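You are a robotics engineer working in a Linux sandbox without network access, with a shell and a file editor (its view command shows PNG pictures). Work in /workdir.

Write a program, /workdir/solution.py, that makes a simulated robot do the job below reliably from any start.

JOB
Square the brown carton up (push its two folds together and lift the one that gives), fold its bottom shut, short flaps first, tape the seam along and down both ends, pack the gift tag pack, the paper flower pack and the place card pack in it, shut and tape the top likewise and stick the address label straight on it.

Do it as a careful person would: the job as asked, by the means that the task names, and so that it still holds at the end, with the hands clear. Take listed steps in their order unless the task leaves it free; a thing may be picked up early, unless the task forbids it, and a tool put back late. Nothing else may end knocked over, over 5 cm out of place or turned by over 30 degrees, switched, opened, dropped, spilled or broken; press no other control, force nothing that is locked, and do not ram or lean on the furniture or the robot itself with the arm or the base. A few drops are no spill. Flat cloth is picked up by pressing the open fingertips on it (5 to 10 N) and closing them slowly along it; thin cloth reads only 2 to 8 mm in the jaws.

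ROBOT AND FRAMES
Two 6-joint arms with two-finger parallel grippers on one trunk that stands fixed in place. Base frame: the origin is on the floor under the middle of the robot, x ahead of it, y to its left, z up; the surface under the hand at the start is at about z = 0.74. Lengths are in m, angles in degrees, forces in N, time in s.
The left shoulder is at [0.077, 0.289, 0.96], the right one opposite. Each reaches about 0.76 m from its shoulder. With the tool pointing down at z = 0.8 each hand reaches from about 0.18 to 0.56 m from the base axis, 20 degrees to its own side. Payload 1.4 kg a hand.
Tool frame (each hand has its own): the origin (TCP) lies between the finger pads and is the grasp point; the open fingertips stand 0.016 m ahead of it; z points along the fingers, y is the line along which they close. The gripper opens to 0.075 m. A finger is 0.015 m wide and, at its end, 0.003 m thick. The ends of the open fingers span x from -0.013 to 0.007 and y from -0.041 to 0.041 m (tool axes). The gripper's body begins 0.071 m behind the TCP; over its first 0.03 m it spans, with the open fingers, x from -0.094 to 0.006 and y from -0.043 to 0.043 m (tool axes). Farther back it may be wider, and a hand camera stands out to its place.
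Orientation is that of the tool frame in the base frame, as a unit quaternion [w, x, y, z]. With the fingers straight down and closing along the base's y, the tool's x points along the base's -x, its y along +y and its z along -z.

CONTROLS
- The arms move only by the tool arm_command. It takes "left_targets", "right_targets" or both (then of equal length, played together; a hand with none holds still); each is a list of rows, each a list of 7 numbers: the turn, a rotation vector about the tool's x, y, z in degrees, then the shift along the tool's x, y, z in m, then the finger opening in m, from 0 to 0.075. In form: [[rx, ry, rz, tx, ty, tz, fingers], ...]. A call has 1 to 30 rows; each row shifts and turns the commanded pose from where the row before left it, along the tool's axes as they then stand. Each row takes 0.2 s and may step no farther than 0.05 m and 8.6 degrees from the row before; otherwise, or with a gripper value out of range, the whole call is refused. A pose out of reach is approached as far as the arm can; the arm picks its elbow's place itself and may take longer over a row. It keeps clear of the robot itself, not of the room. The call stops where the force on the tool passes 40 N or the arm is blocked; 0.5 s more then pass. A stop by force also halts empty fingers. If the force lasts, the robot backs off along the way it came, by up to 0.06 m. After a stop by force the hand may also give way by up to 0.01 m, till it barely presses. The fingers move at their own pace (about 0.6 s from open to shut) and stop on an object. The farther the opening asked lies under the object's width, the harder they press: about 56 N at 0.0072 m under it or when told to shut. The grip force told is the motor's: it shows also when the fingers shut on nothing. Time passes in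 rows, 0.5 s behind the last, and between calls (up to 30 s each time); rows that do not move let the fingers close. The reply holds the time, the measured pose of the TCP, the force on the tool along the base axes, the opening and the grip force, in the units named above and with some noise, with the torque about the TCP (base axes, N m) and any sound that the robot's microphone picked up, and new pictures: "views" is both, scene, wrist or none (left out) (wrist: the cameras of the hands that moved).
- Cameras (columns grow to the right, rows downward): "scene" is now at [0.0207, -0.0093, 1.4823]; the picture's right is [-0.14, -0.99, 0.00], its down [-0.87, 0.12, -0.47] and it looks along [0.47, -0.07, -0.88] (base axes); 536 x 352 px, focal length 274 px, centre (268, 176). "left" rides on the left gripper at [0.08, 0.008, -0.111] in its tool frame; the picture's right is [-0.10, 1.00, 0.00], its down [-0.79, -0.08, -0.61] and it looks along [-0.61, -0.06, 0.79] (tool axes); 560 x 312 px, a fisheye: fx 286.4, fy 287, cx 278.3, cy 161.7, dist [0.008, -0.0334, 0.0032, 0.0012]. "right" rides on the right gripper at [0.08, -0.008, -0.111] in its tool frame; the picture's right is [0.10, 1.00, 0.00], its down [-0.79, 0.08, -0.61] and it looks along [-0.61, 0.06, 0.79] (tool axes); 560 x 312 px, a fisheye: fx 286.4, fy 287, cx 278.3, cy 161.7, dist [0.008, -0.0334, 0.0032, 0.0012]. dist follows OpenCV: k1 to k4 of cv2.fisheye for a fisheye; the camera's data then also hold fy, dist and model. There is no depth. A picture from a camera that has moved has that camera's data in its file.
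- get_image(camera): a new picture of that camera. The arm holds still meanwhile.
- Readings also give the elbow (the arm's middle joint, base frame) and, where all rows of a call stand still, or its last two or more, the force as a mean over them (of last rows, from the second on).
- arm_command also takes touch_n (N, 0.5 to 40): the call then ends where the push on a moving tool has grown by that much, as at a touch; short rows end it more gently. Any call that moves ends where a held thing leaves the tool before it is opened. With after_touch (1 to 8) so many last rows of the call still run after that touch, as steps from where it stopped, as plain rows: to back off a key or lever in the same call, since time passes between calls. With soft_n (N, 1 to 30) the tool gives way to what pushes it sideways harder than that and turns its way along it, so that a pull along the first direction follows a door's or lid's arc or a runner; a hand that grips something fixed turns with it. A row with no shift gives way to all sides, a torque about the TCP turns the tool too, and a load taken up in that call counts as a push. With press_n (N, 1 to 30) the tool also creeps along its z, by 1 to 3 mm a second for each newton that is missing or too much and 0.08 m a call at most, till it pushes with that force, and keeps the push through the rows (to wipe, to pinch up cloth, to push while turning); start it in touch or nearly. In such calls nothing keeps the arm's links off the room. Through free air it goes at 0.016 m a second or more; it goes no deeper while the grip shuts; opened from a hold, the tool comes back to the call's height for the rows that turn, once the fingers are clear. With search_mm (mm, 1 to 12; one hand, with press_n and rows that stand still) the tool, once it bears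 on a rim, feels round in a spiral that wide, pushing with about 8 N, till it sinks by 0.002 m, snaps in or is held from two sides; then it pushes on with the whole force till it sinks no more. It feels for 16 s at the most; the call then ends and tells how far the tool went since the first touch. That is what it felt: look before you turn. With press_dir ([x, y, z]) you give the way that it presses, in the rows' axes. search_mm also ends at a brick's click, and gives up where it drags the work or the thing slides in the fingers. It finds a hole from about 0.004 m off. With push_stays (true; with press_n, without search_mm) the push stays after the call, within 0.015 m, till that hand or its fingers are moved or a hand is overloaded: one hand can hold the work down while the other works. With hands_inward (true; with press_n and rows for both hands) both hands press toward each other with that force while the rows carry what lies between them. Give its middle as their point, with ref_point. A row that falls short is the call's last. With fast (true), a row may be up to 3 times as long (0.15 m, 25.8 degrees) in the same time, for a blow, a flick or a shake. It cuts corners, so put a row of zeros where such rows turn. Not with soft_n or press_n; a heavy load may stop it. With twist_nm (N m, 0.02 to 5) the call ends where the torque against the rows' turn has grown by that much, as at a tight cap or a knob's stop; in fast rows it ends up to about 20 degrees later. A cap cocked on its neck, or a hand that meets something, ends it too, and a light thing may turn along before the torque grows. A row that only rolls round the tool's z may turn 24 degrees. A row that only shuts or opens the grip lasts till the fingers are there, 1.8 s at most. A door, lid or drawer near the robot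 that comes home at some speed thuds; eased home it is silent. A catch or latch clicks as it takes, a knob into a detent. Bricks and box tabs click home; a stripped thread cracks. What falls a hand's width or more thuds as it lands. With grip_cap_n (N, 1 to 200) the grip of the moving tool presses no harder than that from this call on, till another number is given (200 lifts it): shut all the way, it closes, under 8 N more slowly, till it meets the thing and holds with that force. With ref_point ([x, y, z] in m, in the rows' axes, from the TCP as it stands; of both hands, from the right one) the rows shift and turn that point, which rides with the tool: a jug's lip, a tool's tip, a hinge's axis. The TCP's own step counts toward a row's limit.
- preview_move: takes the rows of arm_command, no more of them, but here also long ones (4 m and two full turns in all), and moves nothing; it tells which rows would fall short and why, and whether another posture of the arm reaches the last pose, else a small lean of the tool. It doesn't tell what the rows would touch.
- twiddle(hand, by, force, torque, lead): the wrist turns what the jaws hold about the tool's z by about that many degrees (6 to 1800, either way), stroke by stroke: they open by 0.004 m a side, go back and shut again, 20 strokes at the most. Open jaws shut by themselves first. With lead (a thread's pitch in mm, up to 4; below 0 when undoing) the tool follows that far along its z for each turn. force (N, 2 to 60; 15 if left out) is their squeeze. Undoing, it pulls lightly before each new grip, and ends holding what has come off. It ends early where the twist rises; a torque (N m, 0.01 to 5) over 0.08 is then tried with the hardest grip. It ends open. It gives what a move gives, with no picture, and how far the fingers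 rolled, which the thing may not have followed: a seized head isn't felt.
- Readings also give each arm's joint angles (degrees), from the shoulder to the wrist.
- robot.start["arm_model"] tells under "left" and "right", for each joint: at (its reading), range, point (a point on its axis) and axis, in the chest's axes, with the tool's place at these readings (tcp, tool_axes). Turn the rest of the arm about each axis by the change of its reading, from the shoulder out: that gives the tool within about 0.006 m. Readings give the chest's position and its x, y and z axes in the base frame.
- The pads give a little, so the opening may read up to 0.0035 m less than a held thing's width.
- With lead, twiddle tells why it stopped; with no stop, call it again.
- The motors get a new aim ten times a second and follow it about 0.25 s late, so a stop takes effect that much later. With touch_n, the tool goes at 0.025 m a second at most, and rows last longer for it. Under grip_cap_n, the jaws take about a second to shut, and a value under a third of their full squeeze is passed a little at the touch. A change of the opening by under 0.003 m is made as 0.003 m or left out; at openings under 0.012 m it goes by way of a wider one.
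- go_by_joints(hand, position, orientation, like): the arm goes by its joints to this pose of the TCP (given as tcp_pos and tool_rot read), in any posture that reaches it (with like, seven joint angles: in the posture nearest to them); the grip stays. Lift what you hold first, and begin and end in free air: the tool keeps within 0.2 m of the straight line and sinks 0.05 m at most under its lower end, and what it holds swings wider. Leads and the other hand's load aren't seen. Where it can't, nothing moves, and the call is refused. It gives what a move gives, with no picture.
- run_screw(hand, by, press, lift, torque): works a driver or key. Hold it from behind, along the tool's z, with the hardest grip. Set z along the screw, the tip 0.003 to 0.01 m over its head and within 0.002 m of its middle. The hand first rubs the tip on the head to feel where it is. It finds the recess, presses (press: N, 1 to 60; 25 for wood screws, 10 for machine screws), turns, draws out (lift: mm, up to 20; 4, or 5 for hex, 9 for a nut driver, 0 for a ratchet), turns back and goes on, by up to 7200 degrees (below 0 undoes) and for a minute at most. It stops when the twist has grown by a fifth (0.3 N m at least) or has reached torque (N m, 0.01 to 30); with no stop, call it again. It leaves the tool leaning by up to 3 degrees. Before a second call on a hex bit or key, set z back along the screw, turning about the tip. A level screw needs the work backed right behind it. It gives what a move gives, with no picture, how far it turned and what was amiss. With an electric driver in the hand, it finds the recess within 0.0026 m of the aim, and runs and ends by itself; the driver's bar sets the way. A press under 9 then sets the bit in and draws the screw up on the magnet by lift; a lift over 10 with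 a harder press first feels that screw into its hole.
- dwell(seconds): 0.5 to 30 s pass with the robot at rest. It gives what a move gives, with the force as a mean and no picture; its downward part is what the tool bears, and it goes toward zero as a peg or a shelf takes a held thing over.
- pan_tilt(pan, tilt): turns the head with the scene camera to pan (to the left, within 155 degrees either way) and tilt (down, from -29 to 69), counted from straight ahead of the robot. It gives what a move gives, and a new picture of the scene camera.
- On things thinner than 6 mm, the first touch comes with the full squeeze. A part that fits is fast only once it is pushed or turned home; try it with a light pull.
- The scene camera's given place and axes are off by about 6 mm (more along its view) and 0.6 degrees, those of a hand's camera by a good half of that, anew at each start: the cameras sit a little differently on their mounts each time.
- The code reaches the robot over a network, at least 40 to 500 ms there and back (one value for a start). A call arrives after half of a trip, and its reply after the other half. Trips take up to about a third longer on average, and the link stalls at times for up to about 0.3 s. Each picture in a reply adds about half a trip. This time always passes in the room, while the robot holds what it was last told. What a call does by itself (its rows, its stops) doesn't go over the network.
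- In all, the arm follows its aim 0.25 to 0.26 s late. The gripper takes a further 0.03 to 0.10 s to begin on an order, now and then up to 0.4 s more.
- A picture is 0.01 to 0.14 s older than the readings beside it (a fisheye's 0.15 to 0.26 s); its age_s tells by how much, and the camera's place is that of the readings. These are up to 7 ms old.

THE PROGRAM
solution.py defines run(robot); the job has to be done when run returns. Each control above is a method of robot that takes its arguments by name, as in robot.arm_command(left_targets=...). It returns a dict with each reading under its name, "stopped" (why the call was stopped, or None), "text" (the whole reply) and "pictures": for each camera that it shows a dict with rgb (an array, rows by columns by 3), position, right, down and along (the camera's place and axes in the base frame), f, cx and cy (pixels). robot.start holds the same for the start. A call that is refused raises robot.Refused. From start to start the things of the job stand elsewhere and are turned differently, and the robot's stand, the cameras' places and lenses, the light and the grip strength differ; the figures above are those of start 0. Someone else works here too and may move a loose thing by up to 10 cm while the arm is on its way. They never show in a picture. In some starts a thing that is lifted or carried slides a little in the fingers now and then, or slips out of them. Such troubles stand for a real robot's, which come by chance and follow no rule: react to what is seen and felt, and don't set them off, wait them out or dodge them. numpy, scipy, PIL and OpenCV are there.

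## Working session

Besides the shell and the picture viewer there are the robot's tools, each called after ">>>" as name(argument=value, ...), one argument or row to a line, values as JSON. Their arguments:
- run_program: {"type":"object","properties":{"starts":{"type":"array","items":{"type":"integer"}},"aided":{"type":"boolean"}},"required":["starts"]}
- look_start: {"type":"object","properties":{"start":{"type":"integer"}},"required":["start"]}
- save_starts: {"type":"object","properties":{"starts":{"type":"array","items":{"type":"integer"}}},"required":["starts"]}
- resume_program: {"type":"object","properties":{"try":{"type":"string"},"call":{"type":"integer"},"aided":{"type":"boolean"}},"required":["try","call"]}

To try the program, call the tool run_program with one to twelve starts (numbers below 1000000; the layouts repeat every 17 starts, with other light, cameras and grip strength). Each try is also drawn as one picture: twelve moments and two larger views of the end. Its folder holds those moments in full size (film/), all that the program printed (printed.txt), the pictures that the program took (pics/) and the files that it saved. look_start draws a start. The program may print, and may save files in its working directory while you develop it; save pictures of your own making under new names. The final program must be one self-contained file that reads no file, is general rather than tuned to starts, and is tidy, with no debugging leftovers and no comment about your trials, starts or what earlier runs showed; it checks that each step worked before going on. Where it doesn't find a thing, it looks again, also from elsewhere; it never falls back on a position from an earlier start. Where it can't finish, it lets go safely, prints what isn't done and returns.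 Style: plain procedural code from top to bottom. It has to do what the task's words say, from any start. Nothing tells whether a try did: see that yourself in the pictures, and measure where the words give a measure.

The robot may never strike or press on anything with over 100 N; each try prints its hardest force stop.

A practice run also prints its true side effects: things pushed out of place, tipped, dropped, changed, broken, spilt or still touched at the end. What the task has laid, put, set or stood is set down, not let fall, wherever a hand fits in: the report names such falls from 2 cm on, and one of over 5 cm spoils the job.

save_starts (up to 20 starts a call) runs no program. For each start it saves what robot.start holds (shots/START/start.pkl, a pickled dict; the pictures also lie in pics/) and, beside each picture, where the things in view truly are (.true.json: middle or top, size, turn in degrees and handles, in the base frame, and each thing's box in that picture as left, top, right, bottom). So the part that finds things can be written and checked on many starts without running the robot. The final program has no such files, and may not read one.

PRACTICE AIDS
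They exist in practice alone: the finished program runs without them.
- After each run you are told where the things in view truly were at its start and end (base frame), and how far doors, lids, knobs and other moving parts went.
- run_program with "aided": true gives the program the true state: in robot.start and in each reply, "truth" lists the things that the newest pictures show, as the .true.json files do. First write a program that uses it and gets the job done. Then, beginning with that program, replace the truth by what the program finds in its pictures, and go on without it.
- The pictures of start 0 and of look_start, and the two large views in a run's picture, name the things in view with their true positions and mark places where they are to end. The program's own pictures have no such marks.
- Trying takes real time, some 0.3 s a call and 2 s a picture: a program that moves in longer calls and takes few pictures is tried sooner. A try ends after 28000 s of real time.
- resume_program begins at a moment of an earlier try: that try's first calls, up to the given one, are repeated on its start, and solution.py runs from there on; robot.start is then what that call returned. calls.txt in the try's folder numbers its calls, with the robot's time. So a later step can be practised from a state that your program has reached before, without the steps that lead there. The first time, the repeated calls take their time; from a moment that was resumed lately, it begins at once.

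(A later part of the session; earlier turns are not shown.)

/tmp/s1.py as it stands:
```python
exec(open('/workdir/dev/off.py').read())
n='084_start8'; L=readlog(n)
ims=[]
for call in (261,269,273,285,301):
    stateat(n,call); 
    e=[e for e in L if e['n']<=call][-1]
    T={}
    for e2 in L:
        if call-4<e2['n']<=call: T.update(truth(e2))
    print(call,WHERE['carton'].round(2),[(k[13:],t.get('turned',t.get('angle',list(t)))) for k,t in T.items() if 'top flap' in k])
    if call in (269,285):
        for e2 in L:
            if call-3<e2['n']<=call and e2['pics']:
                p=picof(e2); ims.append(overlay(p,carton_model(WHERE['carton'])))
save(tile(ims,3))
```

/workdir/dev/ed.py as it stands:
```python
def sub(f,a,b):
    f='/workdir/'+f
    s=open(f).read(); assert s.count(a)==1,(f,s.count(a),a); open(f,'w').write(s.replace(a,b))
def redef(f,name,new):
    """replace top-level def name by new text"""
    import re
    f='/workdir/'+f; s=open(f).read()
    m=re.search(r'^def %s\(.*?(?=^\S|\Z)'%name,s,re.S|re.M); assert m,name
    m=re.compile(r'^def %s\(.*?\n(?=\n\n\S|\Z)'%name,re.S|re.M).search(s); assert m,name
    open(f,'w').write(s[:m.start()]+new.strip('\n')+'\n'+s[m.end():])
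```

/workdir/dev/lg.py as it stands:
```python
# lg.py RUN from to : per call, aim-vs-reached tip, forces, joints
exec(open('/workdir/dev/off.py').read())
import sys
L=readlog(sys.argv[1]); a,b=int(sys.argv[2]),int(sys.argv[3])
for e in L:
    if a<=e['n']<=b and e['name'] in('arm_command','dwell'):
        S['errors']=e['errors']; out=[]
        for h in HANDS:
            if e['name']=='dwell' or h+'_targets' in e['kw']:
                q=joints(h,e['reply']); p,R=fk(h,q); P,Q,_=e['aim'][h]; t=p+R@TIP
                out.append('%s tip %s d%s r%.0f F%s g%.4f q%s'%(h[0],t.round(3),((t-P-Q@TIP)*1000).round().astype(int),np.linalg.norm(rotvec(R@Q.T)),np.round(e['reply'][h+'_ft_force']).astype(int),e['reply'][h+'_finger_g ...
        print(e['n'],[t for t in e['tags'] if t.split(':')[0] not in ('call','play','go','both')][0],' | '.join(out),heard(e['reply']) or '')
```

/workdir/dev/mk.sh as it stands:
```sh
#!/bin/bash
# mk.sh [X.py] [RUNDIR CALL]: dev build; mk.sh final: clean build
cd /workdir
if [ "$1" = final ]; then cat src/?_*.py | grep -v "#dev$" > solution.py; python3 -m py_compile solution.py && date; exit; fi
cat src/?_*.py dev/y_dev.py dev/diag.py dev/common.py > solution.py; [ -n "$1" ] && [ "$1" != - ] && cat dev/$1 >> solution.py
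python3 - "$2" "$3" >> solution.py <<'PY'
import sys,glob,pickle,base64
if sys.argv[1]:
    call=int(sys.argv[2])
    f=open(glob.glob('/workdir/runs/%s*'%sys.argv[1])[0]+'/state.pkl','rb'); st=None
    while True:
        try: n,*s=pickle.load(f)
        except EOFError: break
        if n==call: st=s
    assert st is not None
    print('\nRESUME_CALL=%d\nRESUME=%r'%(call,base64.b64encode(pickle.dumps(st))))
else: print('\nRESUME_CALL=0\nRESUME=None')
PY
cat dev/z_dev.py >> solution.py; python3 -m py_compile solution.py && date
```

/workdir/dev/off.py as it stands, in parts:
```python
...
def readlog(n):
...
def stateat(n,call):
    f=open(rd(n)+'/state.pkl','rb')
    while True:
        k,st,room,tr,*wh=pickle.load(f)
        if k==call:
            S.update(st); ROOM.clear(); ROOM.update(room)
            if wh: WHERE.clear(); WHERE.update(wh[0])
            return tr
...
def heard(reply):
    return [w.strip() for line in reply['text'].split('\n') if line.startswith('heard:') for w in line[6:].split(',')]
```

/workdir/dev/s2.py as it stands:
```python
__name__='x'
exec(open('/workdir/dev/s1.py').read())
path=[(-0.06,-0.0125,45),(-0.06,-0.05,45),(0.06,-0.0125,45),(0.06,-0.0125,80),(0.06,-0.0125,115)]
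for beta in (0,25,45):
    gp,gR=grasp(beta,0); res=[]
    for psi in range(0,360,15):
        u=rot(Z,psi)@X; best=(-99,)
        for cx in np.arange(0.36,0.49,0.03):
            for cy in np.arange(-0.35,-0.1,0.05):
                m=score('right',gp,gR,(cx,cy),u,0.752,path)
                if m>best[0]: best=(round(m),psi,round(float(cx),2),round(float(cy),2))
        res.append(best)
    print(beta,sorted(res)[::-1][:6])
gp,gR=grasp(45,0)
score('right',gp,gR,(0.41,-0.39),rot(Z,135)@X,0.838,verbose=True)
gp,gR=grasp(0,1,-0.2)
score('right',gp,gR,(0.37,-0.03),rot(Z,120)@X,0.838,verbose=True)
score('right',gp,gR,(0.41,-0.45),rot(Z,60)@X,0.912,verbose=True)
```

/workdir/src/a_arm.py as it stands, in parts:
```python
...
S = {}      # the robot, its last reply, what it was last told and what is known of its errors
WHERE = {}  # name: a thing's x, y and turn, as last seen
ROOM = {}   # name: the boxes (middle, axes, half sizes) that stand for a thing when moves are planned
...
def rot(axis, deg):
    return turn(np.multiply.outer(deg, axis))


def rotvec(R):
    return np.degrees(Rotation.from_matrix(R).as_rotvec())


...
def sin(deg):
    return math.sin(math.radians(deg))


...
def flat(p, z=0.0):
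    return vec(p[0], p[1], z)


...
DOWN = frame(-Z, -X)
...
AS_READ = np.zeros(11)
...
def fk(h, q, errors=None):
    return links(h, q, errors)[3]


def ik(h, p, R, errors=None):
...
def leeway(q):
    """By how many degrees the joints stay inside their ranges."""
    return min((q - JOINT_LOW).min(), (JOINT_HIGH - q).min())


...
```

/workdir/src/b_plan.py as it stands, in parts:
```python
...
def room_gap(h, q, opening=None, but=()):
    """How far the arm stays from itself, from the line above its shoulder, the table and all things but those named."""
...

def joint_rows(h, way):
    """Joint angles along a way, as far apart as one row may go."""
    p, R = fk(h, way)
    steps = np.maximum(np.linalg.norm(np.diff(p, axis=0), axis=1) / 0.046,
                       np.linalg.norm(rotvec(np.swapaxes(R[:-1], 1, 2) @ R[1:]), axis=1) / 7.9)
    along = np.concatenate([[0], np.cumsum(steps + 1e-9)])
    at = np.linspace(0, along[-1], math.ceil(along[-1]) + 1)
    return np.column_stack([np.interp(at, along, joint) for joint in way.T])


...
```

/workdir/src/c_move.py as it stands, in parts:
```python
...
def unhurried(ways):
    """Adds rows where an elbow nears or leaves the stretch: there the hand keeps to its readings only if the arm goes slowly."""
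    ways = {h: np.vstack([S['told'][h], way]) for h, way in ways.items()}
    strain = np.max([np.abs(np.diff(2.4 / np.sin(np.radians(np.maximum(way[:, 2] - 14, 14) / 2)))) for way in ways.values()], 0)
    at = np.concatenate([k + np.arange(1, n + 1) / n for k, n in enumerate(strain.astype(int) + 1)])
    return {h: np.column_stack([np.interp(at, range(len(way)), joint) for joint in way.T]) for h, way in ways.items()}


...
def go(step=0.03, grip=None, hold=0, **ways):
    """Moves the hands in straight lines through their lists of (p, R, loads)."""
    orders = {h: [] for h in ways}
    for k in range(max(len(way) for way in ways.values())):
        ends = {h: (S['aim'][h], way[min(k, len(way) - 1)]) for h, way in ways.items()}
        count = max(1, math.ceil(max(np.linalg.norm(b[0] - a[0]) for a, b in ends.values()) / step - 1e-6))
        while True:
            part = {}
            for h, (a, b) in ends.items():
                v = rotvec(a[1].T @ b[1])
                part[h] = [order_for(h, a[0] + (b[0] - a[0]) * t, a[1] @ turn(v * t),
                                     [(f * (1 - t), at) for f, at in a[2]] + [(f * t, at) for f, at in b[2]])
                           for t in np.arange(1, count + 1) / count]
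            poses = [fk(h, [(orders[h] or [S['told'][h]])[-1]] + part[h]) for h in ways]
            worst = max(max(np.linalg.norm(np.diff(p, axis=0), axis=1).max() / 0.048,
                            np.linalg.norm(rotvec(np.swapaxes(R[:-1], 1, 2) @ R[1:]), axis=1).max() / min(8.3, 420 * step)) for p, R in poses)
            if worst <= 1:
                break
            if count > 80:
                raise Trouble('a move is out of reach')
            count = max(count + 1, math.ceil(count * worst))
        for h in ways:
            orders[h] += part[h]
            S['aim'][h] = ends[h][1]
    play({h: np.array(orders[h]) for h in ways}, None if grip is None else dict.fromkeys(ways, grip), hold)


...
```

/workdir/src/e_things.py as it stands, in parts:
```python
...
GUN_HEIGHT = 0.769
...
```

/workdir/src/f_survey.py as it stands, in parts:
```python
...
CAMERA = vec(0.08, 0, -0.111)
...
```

```bash
cd /workdir; ls runs | tail -12; cat runs/094_start63/printed.txt; sed -n '484,492p;505,523p' runs/094_start63/calls.txt | cut -c1-260; cat /tmp/s2.py
```

```text
090_start67
091_start66
092_start66
093_start62
094_start63
094_start68
094_start71
094_start72
094_start75
094_start77
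094_start78
094_start84
#41 find #41 find #53 layi #65 easi #79 squa thud  [6 0] 0 sh2 [ 45 -26   8]
#92 stan  [ 6 -1] -0 sh2 [ 42 -21   0]
depth 0.052 height 0.002 #121 fold 
Trouble in taping one half of the bottom: drop 0.88
B[#150 flat [ 63 -51 102] T0 17 4] [#161 flat [ 58 -50 111] T0 7 3] [#172 flat [ 55 -52 111] T0 4 -1] [#183 flat [ 53 -52 119] T0 6 -4] BBB#231 tapi thud #249 turn Trouble in taping the other half of the bottom: drop 0.63
[#276 heel [ 54 -57 132] T90 1 -3] B[#287 flat [ 66 -49 120] T0 11 4] [#298 flat [ 53 -51 117] T0 6 1] Trouble in taping the other half of the bottom: stopped in row 3 (right hand): the force on the tool passed its limit at 40 N (the readings are from after the stop); the commanded pose is now the measured one
   at #306 t627 [('tape_right_half', 1629), ('move_gun', 1538), ('carry_gun', 1529), ('take_gun', 1426), ('after_stop', 305)]
[#323 flat [ 44 -55  33] T0 3 -2] BTrouble in taping the other half of the bottom: stopped in row 5 (right hand): the held thing left the tool; the commanded pose is now the measured one
   at #338 t693 [('tape_right_half', 1634), ('lay_strip', 1581), ('steer', 1572), ('roll', 1567), ('after_stop', 305)]
BB[#357 heel [ 50 -59 127] T90 13 3] [#366 flat [ 63 -53 104] T0 7 3] [#377 flat [ 53 -52 138] T0 10 6] [#388 flat [ 46 -53 155] T0 9 0] BBB#436 tapi thud #446 tipp  [3 1] -1 sh1 [ 44 -25  -2]
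#459 stan  [5 2] -0 sh1 [ 43 -25   0]
has_moved True ('carton', 0.29, 0.37)
#487 spread_short_flaps (8, 0.48) [5 0] 0 sh1 [ 43 -25   0]
#487 spre Trouble in packing the gift tag pack: row 11 steps farther than a row can; nothing moved
   at #488 t999 [('pack', 1871), ('take_pack', 1797), ('reach_over', 2090), ('reach_over', 946), ('look_from', 804)]
set 1 seen [45. -6.] -88 (0.91, np.float64(0.42)) [42, -8, 19] 90.0 0 #509 pack 
Trouble in packing the paper flower pack: row 10 steps farther than a row can; nothing moved
   at #509 t1045 [('pack', 1870), ('slide', 1780), ('travel', 419)]
Trouble in packing the paper flower pack: row 10 steps farther than a row can; nothing moved
   at #512 t1052 [('travel', 419)]
Trouble in packing the paper flower pack: row 10 steps farther than a row can; nothing moved
   at #515 t1058 [('travel', 419)]
Trouble in packing the paper flower pack: row 10 steps farther than a row can; nothing moved
   at #518 t1064 [('travel', 419)]
Trouble in taking the hands away: row 10 steps farther than a row can; nothing moved
   at #521 t1070 [('withdraw', 2033), ('travel', 419)]
#529 taki Not done: packing the paper flower pack; packing the place card pack; looking the packed carton over; folding the top shut; taping one half of the top; turning the carton round for the top; taping the other half of the top; sticking the label on; putting the tape gun back.
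484 992.5 s arm_command
485 992.6 s get_image
486 992.8 s get_image
487 992.9 s get_image
488 999.0 s arm_command
489 1002.9 s arm_command
490 1004.2 s arm_command
491 1005.4 s arm_command
492 1009.6 s arm_command
505 1040.6 s arm_command
506 1041.7 s arm_command
507 1043.1 s arm_command
508 1045.3 s arm_command
509 1045.4 s get_image
510 1049.8 s arm_command
511 1051.0 s arm_command
512 1052.3 s arm_command
513 1055.5 s arm_command
514 1056.8 s arm_command
515 1058.0 s arm_command
516 1061.4 s arm_command
517 1062.6 s arm_command
518 1063.8 s arm_command
519 1067.1 s arm_command
520 1068.4 s arm_command
521 1069.6 s arm_command
522 1073.1 s arm_command
523 1074.4 s arm_command
exec(open('/workdir/dev/off.py').read())
import sys
r=sys.argv[1]; a,b=int(sys.argv[2]),int(sys.argv[3]); cams=sys.argv[4].split(',') if len(sys.argv)>4 else ('scene','left','right')
L=readlog(r); ims=[]
for e in L:
    if a<=e['n']<=b:
        t=truth(e).get('blue tape gun')
        tg=[t.split(':')[0] for t in e['tags'] if t.split(':')[0] not in ('call','play','go','both','look','look_from')][:3]
        if e['pics'] and list(e['pics'])[0] in cams and e['kw'].get('pan')!=-15 and 'watch' not in tg:
            stateat(r,e['n']); pic=picof(e)
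            im=overlay(pic,model_of('gun')(WHERE['gun']),1)
            if pic['camera']=='scene': im=cv2.resize(im[20:195,170:450],None,fx=2,fy=2,interpolation=cv2.INTER_CUBIC)
            cv2.putText(im,str(e['n']),(5,20),0,0.7,(255,0,0),2); ims.append(im)
            print(e['n'],pic['camera'],tg[:2],S['gun stance'],WHERE['gun'].round(3),t and (t['centre'],t['yaw'],t['tilt']))
save(tile(ims[:9],3))
```

```bash
cd /workdir; cat > /tmp/e1.py <<'EOF'
exec(open('/workdir/dev/ed.py').read())
sub('src/b_plan.py','''def joint_rows(h, way):
    """Joint angles along a way, as far apart as one row may go."""
    p, R = fk(h, way)
    steps = np.maximum(np.linalg.norm(np.diff(p, axis=0), axis=1) / 0.046,
                       np.linalg.norm(rotvec(np.swapaxes(R[:-1], 1, 2) @ R[1:]), axis=1) / 7.9)
    along = np.concatenate([[0], np.cumsum(steps + 1e-9)])
''','''def strides(h, way, shift, angle):
    """The steps between the joint angles of a way, as multiples of the shift or the angle that is allowed."""
    p, R = fk(h, way, AS_READ)
    turns = rotvec(np.swapaxes(R[:-1], 1, 2) @ R[1:])
    return np.maximum(np.linalg.norm(np.diff(p, axis=0), axis=1) / shift, np.linalg.norm(turns, axis=1) / angle)


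def joint_rows(h, way):
    """Joint angles along a way, as far apart as one row may go."""
    along = np.concatenate([[0], np.cumsum(strides(h, way, 0.046, 7.9) + 1e-9)])
''')
sub('src/c_move.py','''    """Adds rows where an elbow nears or leaves the stretch: there the hand keeps to its readings only if the arm goes slowly."""
    ways = {h: np.vstack([S['told'][h], way]) for h, way in ways.items()}
    strain = np.max([np.abs(np.diff(2.4 / np.sin(np.radians(np.maximum(way[:, 2] - 14, 14) / 2)))) for way in ways.values()], 0)
''','''    """Adds rows where a step is too long, and where an elbow is near the stretch: there the arm has to go slowly."""
    ways = {h: np.vstack([S['told'][h], way]) for h, way in ways.items()}
    strain = np.max([np.abs(np.diff(2.4 / np.sin(np.radians(np.maximum(way[:, 2] - 14, 14) / 2)))) for way in ways.values()]
                    + [strides(h, way, 0.0495, 8.5) for h, way in ways.items()], 0)
''')
sub('src/c_move.py','''            poses = [fk(h, [(orders[h] or [S['told'][h]])[-1]] + part[h]) for h in ways]
            worst = max(max(np.linalg.norm(np.diff(p, axis=0), axis=1).max() / 0.048,
                            np.linalg.norm(rotvec(np.swapaxes(R[:-1], 1, 2) @ R[1:]), axis=1).max() / min(8.3, 420 * step)) for p, R in poses)
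''','''            worst = max(strides(h, [(orders[h] or [S['told'][h]])[-1]] + part[h], 0.048, min(8.3, 420 * step)).max() for h in ways)
''')
EOF
python3 /tmp/e1.py; for r in 78 84 77; do echo == $r; tail -n 12 runs/094_start$r/printed.txt | cut -c1-400; done
```

```text
== 78
#404 look depth 0.053 #414 fold_short_flaps (8, 0.49) [ 2 -3] -1 sh-3 [ 44 -26   0]
height 0.005 #424 fold 
Trouble in taping one half of the top: drop 0.07
[#462 flat [ 54 -74  46] T0 16 -30] [#473 flat [ 50 -62  80] T0 5 4] [#484 flat [ 46 -54  75] T0 4 -1] tape [-100   43   46] #503 tapi thud #521 turn Trouble in taping the other half of the top: drop 0.84
[#548 rned [ 33 -58 127] T176 4 0] [#576 flat [ 42 -64  25] T0 3 2] Trouble in taping the other half of the top: stopped in row 10 (right hand): the held thing left the tool; the commanded pose is now the measured one
   at #612 t1233 [('tape_right_half', 1634), ('lay_strip', 1598), ('swing_gun', 2172), ('swing_gun', 1388), ('after_stop', 305)]
#620 insist (8, 0.68) [ 2 -4] -1 sh-3 [ 43 -18  -1]
Trouble in taping the other half of the top: no place for the hand to look from
   at #623 t1260 [('tape_right_half', 1629), ('move_gun', 1537), ('right_gun', 1512), ('find_fallen_gun', 2153), ('find_fallen_gun', 1506)]
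Trouble in taping the other half of the top: no place for the hand to look from
   at #634 t1283 [('tape_right_half', 1629), ('move_gun', 1537), ('right_gun', 1512), ('find_fallen_gun', 2153), ('find_fallen_gun', 1506)]
#638 taki thud Not done: taping the other half of the top; sticking the label on; putting the tape gun back.
== 84
set 5 seen [-25.   0.] 0 (0.71, np.float64(0.84)) [-25, -1, 56] 180.0 0 #424 pack 
#428 look depth 0.051 height 0.004 #448 fold 
Trouble in taping one half of the top: drop 0.24
[#486 heel [ 51 -56 114] T90 5 -3] [#495 flat [ 64 -52  95] T0 6 3] [#506 flat [ 51 -52  95] T0 5 2] [#517 flat [ 45 -53  96] T0 4 0] tape [-100   50   63] #536 tapi #554 turn Trouble in taping the other half of the top: drop 0.35
#586 insist (5, 0.73) [ 1 -1] 0 sh-3 [ 43 -17  -1]
Trouble in taping the other half of the top: no place for the hand to look from
   at #589 t1200 [('tape_right_half', 1629), ('move_gun', 1537), ('right_gun', 1512), ('find_fallen_gun', 2153), ('find_fallen_gun', 1506)]
Trouble in taping the other half of the top: no place for the hand to look from
   at #600 t1223 [('tape_right_half', 1629), ('move_gun', 1537), ('right_gun', 1512), ('find_fallen_gun', 2153), ('find_fallen_gun', 1506)]
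Trouble in taping the other half of the top: no place for the hand to look from
   at #611 t1246 [('tape_right_half', 1629), ('move_gun', 1537), ('right_gun', 1512), ('find_fallen_gun', 2153), ('find_fallen_gun', 1506)]
#615 taki Not done: taping the other half of the top; sticking the label on; putting the tape gun back.
== 77
[#315 nose [ 43 -54 -58] T90 17 -6] [#324 flat [ 35 -62  -7] T0 4 0] #366 tapi thud #385 tipp  [ 1 -1] 0 sh-2 [ 43 -23  -5]
#398 stan  [ 2 -2] -0 sh-2 [ 42 -23   0]
has_moved True ('carton', 0.26, 0.32)
#425 spre set 1 seen [35. -4.] -91 (0.86, np.float64(0.51)) [37, 0, 19] 89.0 0 #438 pack 
set 1 seen [-32.  -8.] -90 (0.9, np.float64(0.7)) [-30, -6, 23] 90.0 3 #461 pack 
Trouble in packing the place card pack: stopped in row 3 (right hand): the held thing left the tool; the commanded pose is now the measured one
   at #480 t988 [('pack', 1871), ('take_pack', 1803), ('after_stop', 305)]
set 2 seen [-25.  -1.] -1 (0.67, np.float64(0.81)) [-25, 1, 54] 179.0 3 #502 pack 
#506 look depth 0.052 height 0.002 #526 fold 
#556 tapi #574 turn Trouble in taping the other half of the top: drop 0.77
[#601 rned [ 37 -45  80] T176 1 -3] [#629 flat [ 42 -62  32] T0 1 0] #671 tapi label 0.00 label 1.00 #700 stic #700  [-31.   5.   2.] -175.0 0 [0.835, 0.835] carton -86.0 []
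#710 putt #714 taki The job is done.
```

```bash
cd /workdir; python3 /tmp/s2.py 094_start78 600 640
```

```text
622 scene ['turn_head', 'find_fallen_gun'] on its heel [  0.543  -0.575 141.814] None
633 scene ['turn_head', 'find_fallen_gun'] on its heel [  0.544  -0.574 141.649] None
```

View /workdir/pics/a.png

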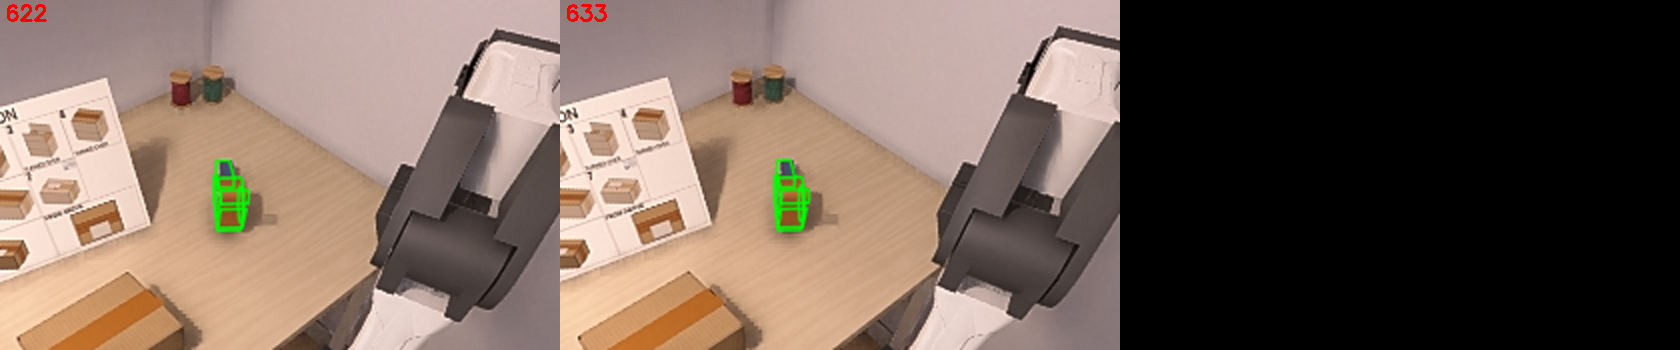

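```bash
cd /workdir; cat dev/off.py; cat > /tmp/v1.py <<'EOF'
exec(open('/workdir/dev/off.py').read())
for r,n in (('094_start78',623),('094_start84',589),('094_start77',290)):
    L=readlog(r); stateat(r,n)
    S['reply']=[e for e in L if e['n']==n][0].get('reply',S.get('reply'))
    print(r,S['gun stance'],WHERE['gun'],S['held'],{k:len(v) for k,v in ROOM.items()})
    h='right'; target=flat(WHERE['gun'],GUN_HEIGHT)
    for near,far in ((0.2,0.28),(0.2,0.36),(0.28,0.4)):
        azimuth, tilt, distance, roll = np.random.default_rng(0).uniform((0, 0, near, 0), (360, 70, far, 360), (4000, 4)).T
        sights = rot(Z, azimuth) @ rot(Y, tilt) @ rot(Z, roll) @ DOWN
        tools = sights @ rot(Y, 22)
        q = [ik(h, p, R) for p, R in zip(target - sights[:, :, 2] * distance[:, None] - tools @ CAMERA, tools)]
        q = np.array([a for a in q if leeway(a) > 6])
        g=room_gap(h,q)
        print(near,far,len(q),(g>0.05).sum(),g.max().round(3), (room_gap(h,q,but=['gun'])>0.05).sum(),(room_gap(h,q,but=['beyond'])>0.05).sum())
EOF
dev/mk.sh -; python3 /tmp/v1.py
```

```text
import json, glob, pickle, os, time
for _f in sorted(glob.glob('/workdir/src/?_*.py')): exec(compile(open(_f).read(),_f,'exec'))
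from PIL import Image
np.set_printoptions(precision=4, suppress=True, linewidth=200)
def reset():
    S.clear(); ROOM.clear(); WHERE.clear()
    S.update(errors=dict.fromkeys(HANDS,AS_READ), held=dict.fromkeys(HANDS), guesses=[], colours={}, mount={c: np.zeros(6) for c in ('scene',)+HANDS}, grip=dict.fromkeys(HANDS,0.075), sounds=[]); S['gun stance']='flat'
reset()
def rd(n): return '/workdir/runs/'+n if os.path.isdir('/workdir/runs/'+n) else glob.glob('/workdir/runs/%s*'%n)[0]
def readlog(n):
    f=open(rd(n)+'/log.pkl','rb'); L=[]
    while True:
        try: L.append(pickle.load(f))
        except EOFError: break
    for a,b in zip(L,L[1:]): b['reply']={**{k:v for k,v in a['reply'].items() if k!='truth'},**b['reply']}
    files={}
    for g in sorted(glob.glob(rd(n)+'/pics/*.png')):
        b=os.path.basename(g)
        if not b.startswith('000_'): files.setdefault(b[:-4].split('_')[1],[]).append(g)
    for c in files:
        E=[e for e in L if c in e['pics']]
        for e,g in zip(E[::-1],files[c][::-1]): e['pics'][c]['file']=g
    return L
def picof(e,c=None):
    c=c or list(e['pics'])[0]
    p=dict(e['pics'][c]); p['rgb']=np.asarray(Image.open(p['file']).convert('RGB'))
    return develop(c,dict(e['reply'],pictures={c:p}))
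def truth(e): return {t['name']:t for t in e['reply'].get('truth',[])}
def stateat(n,call):
    f=open(rd(n)+'/state.pkl','rb')
    while True:
        k,st,room,tr,*wh=pickle.load(f)
        if k==call:
            S.update(st); ROOM.clear(); ROOM.update(room)
            if wh: WHERE.clear(); WHERE.update(wh[0])
            return tr
def save(im,n='a'): Image.fromarray(np.ascontiguousarray(im)).save('/workdir/pics/%s.png'%n)
def overlay(pic,parts,sc=1,edges=None,col=(0,255,0)):
    im=cv2.resize(pic['rgb'],None,fx=sc,fy=sc,interpolation=cv2.INTER_CUBIC).copy()
    t=np.linspace(0,1,9)[:,None]
    for _,c in parts:
        for a,b in rim_edges(pic,c):
            px=(np.clip(project(pic,c[a]*t+c[b]*(1-t)),-2000,2000)+0.5)*sc-0.5
            cv2.polylines(im,[np.round(px*8).astype(np.int32)],False,col,1,cv2.LINE_AA,3)
    if edges is not None:
        for p in edges[2]: cv2.circle(im,tuple(np.round((p+0.5)*sc-0.5).astype(int).tolist()),1,(255,0,255),-1)
    return im
def tile(ims,cols):
    h=max(i.shape[0] for i in ims); w=max(i.shape[1] for i in ims)
    M=np.zeros((h*((len(ims)+cols-1)//cols),w*cols,3),np.uint8)
    for k,i in enumerate(ims): M[k//cols*h:k//cols*h+i.shape[0],k%cols*w:k%cols*w+i.shape[1]]=i if i.ndim==3 else i[...,None]
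    return M
if os.path.exists('/workdir/pics/a.png'): os.remove('/workdir/pics/a.png')
if os.path.exists('/workdir/dev/lay.pkl'): LAY=pickle.load(open('/workdir/dev/lay.pkl','rb'))
def heard(reply):
    return [w.strip() for line in reply['text'].split('\n') if line.startswith('heard:') for w in line[6:].split(',')]
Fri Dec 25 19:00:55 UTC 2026
094_start78 on its heel [  0.5434  -0.5747 141.8141] {'left': None, 'right': None} {'beyond': 3, 'feeder': 2, 'carton': 5, 'gun': 6}
0.2 0.28 486 0 0.045 372 0
0.2 0.36 475 50 0.108 382 50
0.28 0.4 444 179 0.128 368 179
094_start84 on its heel [  0.5496  -0.557  148.5877] {'left': None, 'right': None} {'beyond': 3, 'feeder': 2, 'carton': 5, 'gun': 6}
0.2 0.28 487 0 0.039 320 0
0.2 0.36 470 33 0.07 329 43
0.28 0.4 437 138 0.107 311 170
094_start77 upturned [  0.7997  -0.4495 151.3728] {'left': None, 'right': None} {'beyond': 3, 'feeder': 2, 'gift tag pack': 2, 'paper flower pack': 2, 'place card pack': 2, 'carton': 9, 'gun': 6}
0.2 0.28 46 0 0.028 0 3
0.2 0.36 78 25 0.097 25 38
0.28 0.4 117 64 0.117 64 70
```

```bash
cd /workdir; head -n 12 runs/094_start77/printed.txt | cut -c1-500; python3 /tmp/s2.py 094_start77 255 326
```

```text
#41 find #41 find #53 layi #73 easi #87 squa  [ 0 -5] 0 sh2 [ 45 -22  -5]
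#100 stan  [ 2 -3] -0 sh1 [ 43 -18  -1]
depth 0.053 height 0.002 #128 fold 
Trouble in taping one half of the bottom: drop 0.19
[#166 heel [ 40 -65  83] T90 9 5] [#175 flat [ 53 -69  61] T0 4 5] [#186 flat [ 48 -59  60] T0 2 3] #202 tapi #220 turn Trouble in taping the other half of the bottom: drop 1.00
[#247 rned [ 34 -69 103] T176 1 1] [#275 nose [ 49 -49 -46] T90 15 0] [#284 nose [ 46 -51 -44] T90 13 4] Trouble in taping the other half of the bottom: no place for the hand to look from
   at #290 t606 [('tape_right_half', 1629), ('move_gun', 1537), ('right_gun', 1512), ('find_fallen_gun', 2153), ('find_fallen_gun', 1506)]
Trouble in taping the other half of the bottom: no place for the hand to look from
   at #301 t630 [('tape_right_half', 1629), ('move_gun', 1537), ('right_gun', 1512), ('find_fallen_gun', 2153), ('find_fallen_gun', 1506)]
[#315 nose [ 43 -54 -58] T90 17 -6] [#324 flat [ 35 -62  -7] T0 4 0] #366 tapi thud #385 tipp  [ 1 -1] 0 sh-2 [ 43 -23  -5]
#398 stan  [ 2 -2] -0 sh-2 [ 42 -23   0]
has_moved True ('carton', 0.26, 0.32)
259 scene ['find_again', 'carry_gun'] upturned [ 0.446 -0.53  29.975] ([0.427, -0.565, 0.767], 36.0, 176)
262 right ['reach_over', 'reach_over'] upturned [ 0.449 -0.533 32.728] ([0.427, -0.565, 0.767], 36.0, 176)
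271 scene ['turn_head', 'find_fallen_gun'] on its nose [  0.478  -0.501 -53.415] ([0.475, -0.474, 0.827], -46.0, 90)
275 right ['look_along', 'find_fallen_gun'] on its nose [  0.486  -0.49  -45.575] ([0.475, -0.474, 0.827], -46.0, 90)
280 scene ['turn_head', 'find_fallen_gun'] on its nose [  0.456  -0.52  -53.667] ([0.451, -0.496, 0.827], -48.0, 90)
284 right ['look_along', 'find_fallen_gun'] on its nose [  0.463  -0.513 -43.706] ([0.451, -0.496, 0.827], -48.0, 90)
289 scene ['turn_head', 'find_fallen_gun'] upturned [  0.8    -0.449 151.373] ([0.427, -0.518, 0.827], -52.0, 90)
300 scene ['turn_head', 'find_fallen_gun'] upturned [  0.798  -0.449 151.382] ([0.427, -0.518, 0.827], -52.0, 90)
311 scene ['turn_head', 'find_fallen_gun'] on its nose [  0.425  -0.548 -60.916] ([0.427, -0.518, 0.827], -52.0, 90)
315 right ['look_along', 'find_fallen_gun'] on its nose [  0.43   -0.542 -58.017] ([0.427, -0.518, 0.827], -52.0, 90)
320 scene ['turn_head', 'find_fallen_gun'] flat [ 0.358 -0.615 -7.261] ([0.32, -0.596, 0.769], -7.0, 0)
324 right ['look_along', 'find_fallen_gun'] flat [ 0.352 -0.621 -7.23 ] ([0.32, -0.596, 0.769], -7.0, 0)
```

View /workdir/pics/a.png

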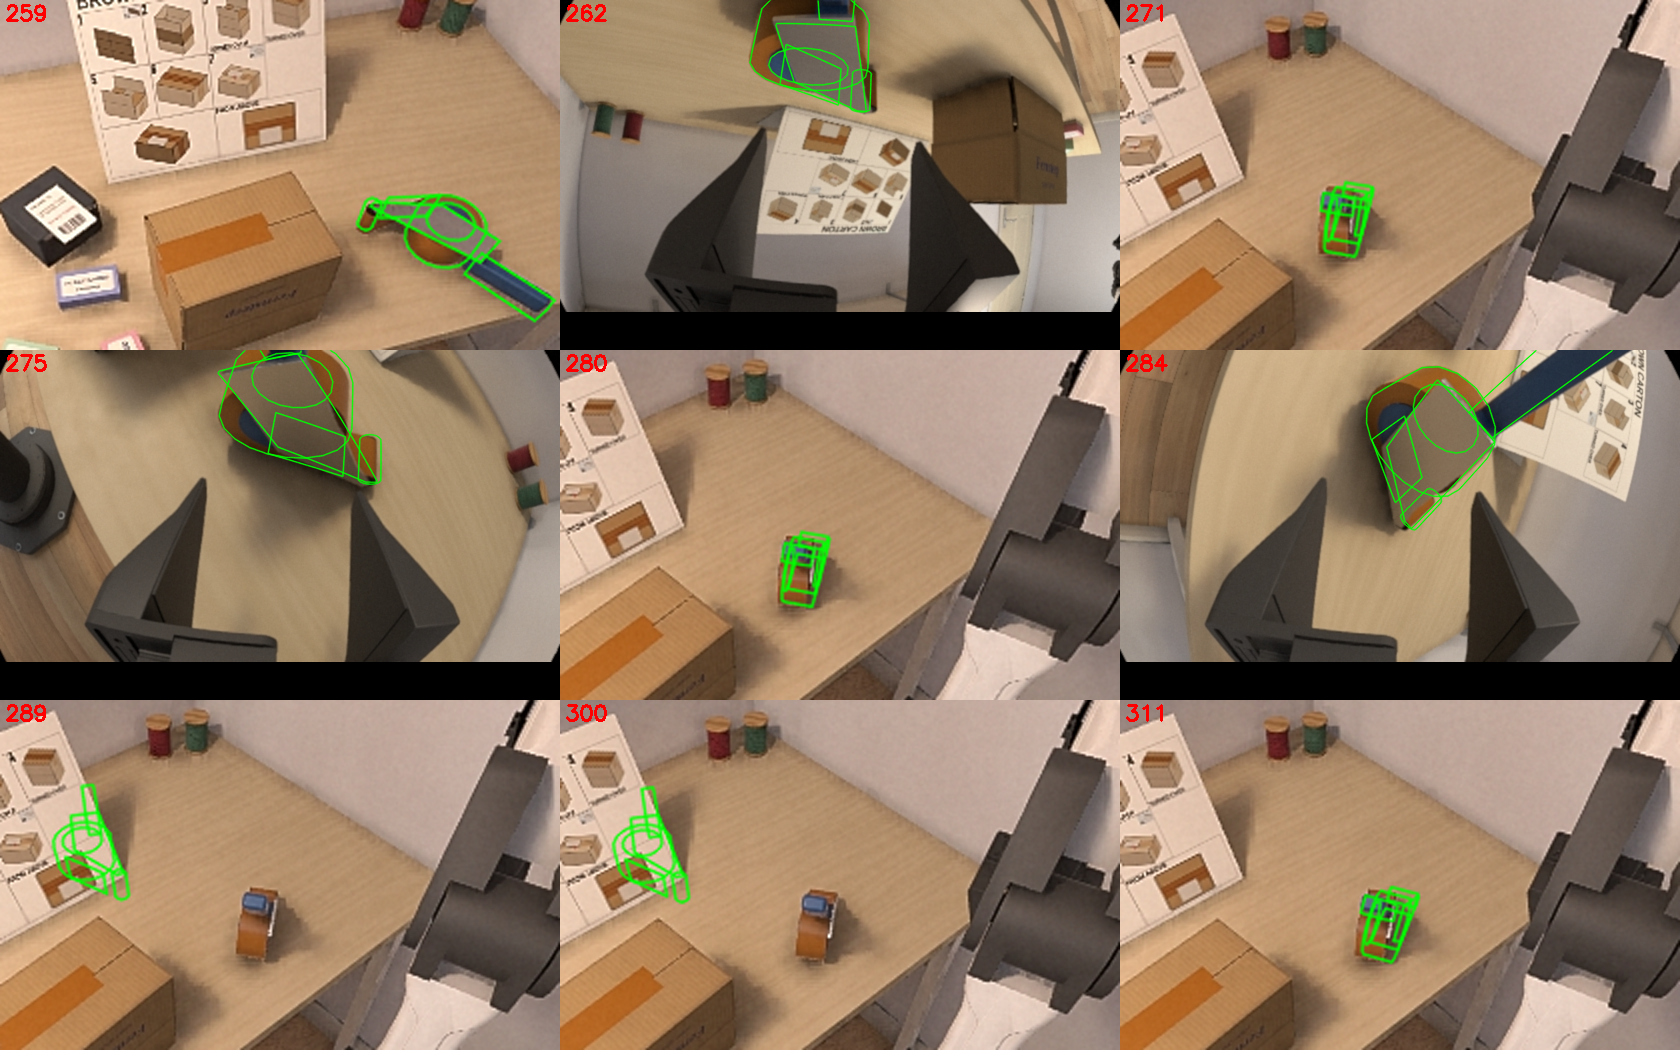

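```bash
cd /workdir; ls runs/094_start77 runs/094_start77/film | head -40; grep -rl "dropped" runs/*/ --include=*.txt --include=*.json | head; python3 dev/lg.py 094_start77 262 286 | cut -c1-250
```

```text
runs/094_start77:
calls.txt
film
film.png
log.pkl
pics
printed.txt
solution.py
state.pkl

runs/094_start77/film:
00_0s.png
01_351s.png
02_489s.png
03_705s.png
04_836s.png
05_1040s.png
06_1086s.png
07_1169s.png
08_1267s.png
09_1355s.png
10_1379s.png
11_1429s.png
runs/078_start1/printed.txt
runs/078_start2/printed.txt
runs/078_start23/printed.txt
runs/078_start40/printed.txt
263 take_gun:1419 r tip [ 0.368 -0.586  0.755] d[-1 -2  3] r0 F[-1  2  2] g0.0598 q[45 96 38] 
264 fingers:387 r tip [ 0.368 -0.585  0.756] d[ 0 -1  3] r0 F[ 0 -2  4] g0.0220 q[45 96 38] 
265 take_gun:1426 r tip [ 0.367 -0.583  0.794] d[-2  1  2] r1 F[ 0  2 -5] g0.0218 q[40 94 45] 
266 swing_gun:1388 r tip [ 0.42  -0.5    0.916] d[-2  0  1] r2 F[-1 -2 -6] g0.0218 q[ 34 122 -15] 
267 roll_gun_over:1465 r tip [ 0.42  -0.501  0.894] d[-1 -1  4] r2 F[ 0  1 -3] g0.0218 q[ 39 122 -19] 
268 fingers:387 r tip [ 0.419 -0.498  0.901] d[-2  1 11] r4 F[-1  0 -1] g0.0598 q[ 39 122 -20] 
269 roll_gun_over:1468 r tip [ 0.356 -0.529  0.973] d[-1  0  2] r0 F[ 1  1 -1] g0.0598 q[ 34 102  56] 
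270 travel:419 l tip [0.152 0.54  0.984] d[2 0 0] r0 F[0 0 0] g0.0746 q[ 4 95 79] | r tip [ 0.15  -0.54   0.984] d[-207  -11   12] r90 F[ 0 -2  1] g0.0598 q[ 5 93 82] 
273 travel:419 r tip [ 0.402 -0.55   0.86 ] d[ 252  -10 -124] r73 F[-2  3  1] g0.0748 q[48 85 55] 
274 fingers:387 r tip [ 0.402 -0.55   0.86 ] d[-1 -1  1] r0 F[-1  2  0] g0.0748 q[48 85 56] 
276 travel:419 r tip [ 0.531 -0.444  0.871] d[128 104  12] r160 F[-6 -2  0] g0.0000 q[71 33 79] 
277 topple_gun:1454 r tip [ 0.523 -0.453  0.808] d[-1  0  0] r1 F[0 1 2] g0.0000 q[70 49 62] 
278 topple_gun:1455 r tip [ 0.486 -0.489  0.91 ] d[-1 -1  0] r0 F[-7 -1 -1] g0.0000 q[50 64 62] 
279 travel:419 l tip [0.152 0.54  0.984] d[2 0 0] r0 F[ 0  0 -1] g0.0746 q[ 4 95 79] | r tip [ 0.15  -0.54   0.983] d[-338  -52   73] r86 F[ 1 -3  2] g0.0000 q[ 5 94 82] 
282 travel:419 r tip [ 0.367 -0.559  0.864] d[ 217  -19 -120] r47 F[-1  2  1] g0.0748 q[46 77 65] 
283 fingers:387 r tip [ 0.368 -0.559  0.863] d[-1 -1  0] r0 F[-1  2  1] g0.0748 q[47 76 65] 
285 travel:419 r tip [ 0.505 -0.468  0.874] d[136  91  11] r119 F[-6 -2  0] g0.0000 q[58 57 64] 
286 topple_gun:1454 r tip [ 0.498 -0.476  0.811] d[-1 -1  3] r0 F[1 1 1] g0.0000 q[61 65 51] 
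```

```bash
cd /workdir; python3 dev/lg.py 094_start77 700 715 | cut -c1-250; python3 dev/lg.py 094_start77 616 632 | cut -c1-250; cat > /tmp/v2.py <<'EOF'
exec(open('/workdir/dev/off.py').read())
import sys
for r in sys.argv[1:]:
    L=readlog(r); print(r)
    last=None
    for e in L:
        s=heard(e['reply']) if 'text' in e['reply'] else []
        tg=[t.split(':')[0] for t in e['tags'] if t.split(':')[0] not in ('call','play','go','both','look','look_from')][:3]
        if s: print('  ',e['n'],s,tg)
EOF
python3 /tmp/v2.py 094_start77 094_start72 094_start68
```

```text
701 travel:419 r tip [ 0.343 -0.563  0.88 ] d[ -18 -259  -62] r46 F[2 0 1] g0.0748 q[ 14 112  37] 
702 fingers:387 r tip [ 0.343 -0.562  0.88 ] d[2 3 1] r0 F[ 1 -1  0] g0.0748 q[ 14 112  37] 
704 take_gun:1419 r tip [ 0.368 -0.597  0.759] d[0 1 2] r0 F[-3  2  1] g0.0517 q[ 36 111  16] 
705 fingers:387 r tip [ 0.369 -0.598  0.759] d[2 0 2] r0 F[0 0 1] g0.0308 q[ 36 111  16] 
706 lay_gun:1437 r tip [ 0.502 -0.646  0.759] d[-8  3  2] r2 F[-8  3  4] g0.0308 q[69 46 50] 
707 fingers:387 r tip [ 0.507 -0.65   0.762] d[-3 -1  5] r1 F[ 0 -1  6] g0.0517 q[70 45 50] 
708 lay_gun:1443 r tip [ 0.495 -0.623  0.842] d[ 0 -1  1] r1 F[ 6 -3  0] g0.0519 q[56 53 55] 
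709 travel:419 r tip [ 0.151 -0.539  0.985] d[-345   83  143] r100 F[ 1 -1  0] g0.0519 q[ 5 93 82] 
711 clear_hands:1990 r tip [ 0.151 -0.539  0.985] d[1 1 1] r0 F[ 1 -1  0] g0.0519 q[ 6 93 82] 
712 fingers:387 l tip [ 0.361 -0.05   0.943] d[0 0 1] r0 F[ 0 -1 -1] g0.0750 q[22 84 43] 
713 fingers:387 r tip [ 0.151 -0.539  0.985] d[1 1 1] r0 F[ 1 -1  0] g0.0519 q[ 6 93 82] 
714 travel:419 l tip [0.15  0.543 0.984] d[-211  593   41] r131 F[1 0 2] g0.0750 q[ 5 94 79] | r tip [ 0.151 -0.539  0.985] d[1 1 1] r0 F[-1  0 -1] g0.0748 q[ 5 93 82] 
617 take_gun:1419 r tip [ 0.374 -0.585  0.752] d[1 0 0] r0 F[0 1 2] g0.0598 q[46 95 39] 
618 fingers:387 r tip [ 0.373 -0.584  0.752] d[ 0  1 -1] r0 F[0 2 1] g0.0218 q[46 95 38] 
619 take_gun:1426 r tip [ 0.373 -0.58   0.791] d[ 0  5 -2] r1 F[ 0  0 -6] g0.0218 q[41 93 46] 
620 swing_gun:1388 r tip [ 0.421 -0.499  0.916] d[0 1 1] r2 F[ 0 -3 -5] g0.0218 q[ 34 123 -16] 
621 roll_gun_over:1465 r tip [ 0.421 -0.498  0.892] d[0 1 2] r2 F[-1  0 -2] g0.0218 q[ 39 122 -20] 
622 fingers:387 r tip [ 0.42  -0.497  0.899] d[-2  3 10] r4 F[-1 -1  1] g0.0598 q[ 39 122 -21] 
623 roll_gun_over:1468 r tip [ 0.358 -0.526  0.967] d[ 0  2 -3] r1 F[ 0  2 -3] g0.0598 q[ 33 104  53] 
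624 travel:419 l tip [0.15  0.539 0.983] d[ 0 -1 -1] r0 F[ 0  1 -1] g0.0748 q[ 4 95 79] | r tip [ 0.152 -0.538  0.985] d[-206  -11   15] r90 F[ 1 -3  2] g0.0598 q[ 5 93 82] 
627 travel:419 r tip [ 0.387 -0.603  0.878] d[ 237  -63 -106] r18 F[-4  5 -1] g0.0748 q[41 67 63] 
628 fingers:387 r tip [ 0.388 -0.603  0.878] d[-1  1  1] r0 F[-2  2  0] g0.0748 q[41 67 63] 
630 travel:419 r tip [ 0.328 -0.679  0.877] d[-60 -75   1] r92 F[ 3 -2  1] g0.0748 q[49 54 78] 
631 fingers:387 r tip [ 0.328 -0.678  0.877] d[ 1  1 -1] r0 F[ 2 -1  1] g0.0748 q[49 54 78] 
094_start77
   141 ['rip'] ['roll', 'steer', 'lay_strip']
   142 ['rip', 'rip'] ['roll', 'steer', 'lay_strip']
   143 ['rip'] ['roll', 'steer', 'lay_strip']
   146 ['rip'] ['roll', 'lay_strip', 'tape_right_half']
   147 ['rip'] ['roll', 'lay_strip', 'tape_right_half']
   148 ['rip'] ['roll', 'lay_strip', 'tape_right_half']
   149 ['snap'] ['roll', 'lay_strip', 'tape_right_half']
   231 ['thud'] ['fingers', 'swing_gun', 'lay_strip']
   348 ['rip'] ['roll', 'lay_strip', 'tape_right_half']
   349 ['rip'] ['roll', 'steer', 'lay_strip']
   350 ['rip'] ['roll', 'steer', 'lay_strip']
   351 ['rip', 'rip'] ['roll', 'steer', 'lay_strip']
   354 ['rip'] ['roll', 'lay_strip', 'tape_right_half']
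   355 ['rip'] ['roll', 'lay_strip', 'tape_right_half']
   356 ['rip'] ['roll', 'lay_strip', 'tape_right_half']
   357 ['snap'] ['roll', 'lay_strip', 'tape_right_half']
   539 ['rip'] ['roll', 'steer', 'lay_strip']
   540 ['rip', 'rip'] ['roll', 'steer', 'lay_strip']
   541 ['rip'] ['roll', 'steer', 'lay_strip']
   544 ['rip'] ['roll', 'lay_strip', 'tape_right_half']
   545 ['rip', 'snap', 'rip'] ['roll', 'lay_strip', 'tape_right_half']
   546 ['rip', 'snap', 'rip'] ['roll', 'lay_strip', 'tape_right_half']
   547 ['snap'] ['roll', 'lay_strip', 'tape_right_half']
   654 ['rip'] ['roll', 'steer', 'lay_strip']
   655 ['rip'] ['roll', 'steer', 'lay_strip']
   656 ['rip', 'rip'] ['roll', 'steer', 'lay_strip']
   659 ['rip'] ['roll', 'lay_strip', 'tape_right_half']
   660 ['rip', 'snap', 'rip'] ['roll', 'lay_strip', 'tape_right_half']
   661 ['rip', 'snap', 'rip'] ['roll', 'lay_strip', 'tape_right_half']
   662 ['snap'] ['roll', 'lay_strip', 'tape_right_half']
094_start72
   133 ['thud'] ['fingers', 'swing_gun', 'lay_strip']
   182 ['rip'] ['roll', 'lay_strip', 'tape_right_half']
   183 ['rip'] ['roll', 'steer', 'lay_strip']
   184 ['rip', 'rip'] ['roll', 'steer', 'lay_strip']
   185 ['rip'] ['roll', 'steer', 'lay_strip']
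   188 ['rip'] ['roll', 'lay_strip', 'tape_right_half']
   189 ['rip'] ['roll', 'lay_strip', 'tape_right_half']
   190 ['rip'] ['roll', 'lay_strip', 'tape_right_half']
   191 ['snap'] ['roll', 'lay_strip', 'tape_right_half']
   238 ['thud'] ['fingers', 'swing_gun', 'lay_strip']
   309 ['rip'] ['roll', 'lay_strip', 'tape_right_half']
   310 ['rip'] ['roll', 'steer', 'lay_strip']
   311 ['rip'] ['roll', 'steer', 'lay_strip']
   312 ['rip', 'rip'] ['roll', 'steer', 'lay_strip']
   315 ['rip'] ['roll', 'lay_strip', 'tape_right_half']
   316 ['rip'] ['roll', 'lay_strip', 'tape_right_half']
   318 ['snap'] ['roll', 'lay_strip', 'tape_right_half']
   471 ['rip'] ['roll', 'steer', 'lay_strip']
   472 ['rip', 'rip'] ['roll', 'steer', 'lay_strip']
   473 ['rip'] ['roll', 'steer', 'lay_strip']
   476 ['rip'] ['roll', 'lay_strip', 'tape_right_half']
   477 ['rip', 'snap', 'rip'] ['roll', 'lay_strip', 'tape_right_half']
   478 ['rip', 'snap', 'rip'] ['roll', 'lay_strip', 'tape_right_half']
   479 ['snap'] ['roll', 'lay_strip', 'tape_right_half']
   577 ['rip'] ['roll', 'steer', 'lay_strip']
   578 ['rip', 'rip'] ['roll', 'steer', 'lay_strip']
   579 ['rip'] ['roll', 'steer', 'lay_strip']
   582 ['rip'] ['roll', 'lay_strip', 'tape_right_half']
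   583 ['rip', 'snap', 'rip'] ['roll', 'lay_strip', 'tape_right_half']
   584 ['rip', 'snap', 'rip'] ['roll', 'lay_strip', 'tape_right_half']
   585 ['snap'] ['roll', 'lay_strip', 'tape_right_half']
094_start68
   140 ['thud'] ['fingers', 'swing_gun', 'lay_strip']
   191 ['rip'] ['roll', 'lay_strip', 'tape_right_half']
   192 ['rip'] ['roll', 'steer', 'lay_strip']
   193 ['rip', 'rip'] ['roll', 'steer', 'lay_strip']
   194 ['rip'] ['roll', 'steer', 'lay_strip']
   197 ['rip'] ['roll', 'lay_strip', 'tape_right_half']
   198 ['rip'] ['roll', 'lay_strip', 'tape_right_half']
   199 ['rip'] ['roll', 'lay_strip', 'tape_right_half']
   200 ['snap'] ['roll', 'lay_strip', 'tape_right_half']
   238 ['thud'] ['fingers', 'swing_gun', 'lay_strip']
   289 ['rip'] ['roll', 'lay_strip', 'tape_right_half']
   290 ['rip'] ['roll', 'steer', 'lay_strip']
   291 ['rip'] ['roll', 'steer', 'lay_strip']
   292 ['rip', 'rip'] ['roll', 'steer', 'lay_strip']
   295 ['rip'] ['roll', 'lay_strip', 'tape_right_half']
   296 ['rip'] ['roll', 'lay_strip', 'tape_right_half']
   298 ['rip', 'snap'] ['roll', 'lay_strip', 'tape_right_half']
   442 ['rip'] ['roll', 'steer', 'lay_strip']
   443 ['rip'] ['roll', 'steer', 'lay_strip']
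   444 ['rip', 'rip'] ['roll', 'steer', 'lay_strip']
   447 ['rip'] ['roll', 'lay_strip', 'tape_right_half']
   448 ['rip', 'snap', 'rip'] ['roll', 'lay_strip', 'tape_right_half']
   449 ['rip', 'snap', 'rip'] ['roll', 'lay_strip', 'tape_right_half']
   450 ['snap'] ['roll', 'lay_strip', 'tape_right_half']
   489 ['rip'] ['roll', 'lay_strip', 'tape_right_half']
   490 ['rip'] ['roll', 'steer', 'lay_strip']
   491 ['rip', 'rip'] ['roll', 'steer', 'lay_strip']
   492 ['rip'] ['roll', 'steer', 'lay_strip']
   495 ['rip'] ['roll', 'lay_strip', 'tape_right_half']
   496 ['rip', 'snap', 'rip'] ['roll', 'lay_strip', 'tape_right_half']
   497 ['rip', 'snap', 'rip'] ['roll', 'lay_strip', 'tape_right_half']
   498 ['snap'] ['roll', 'lay_strip', 'tape_right_half']
```

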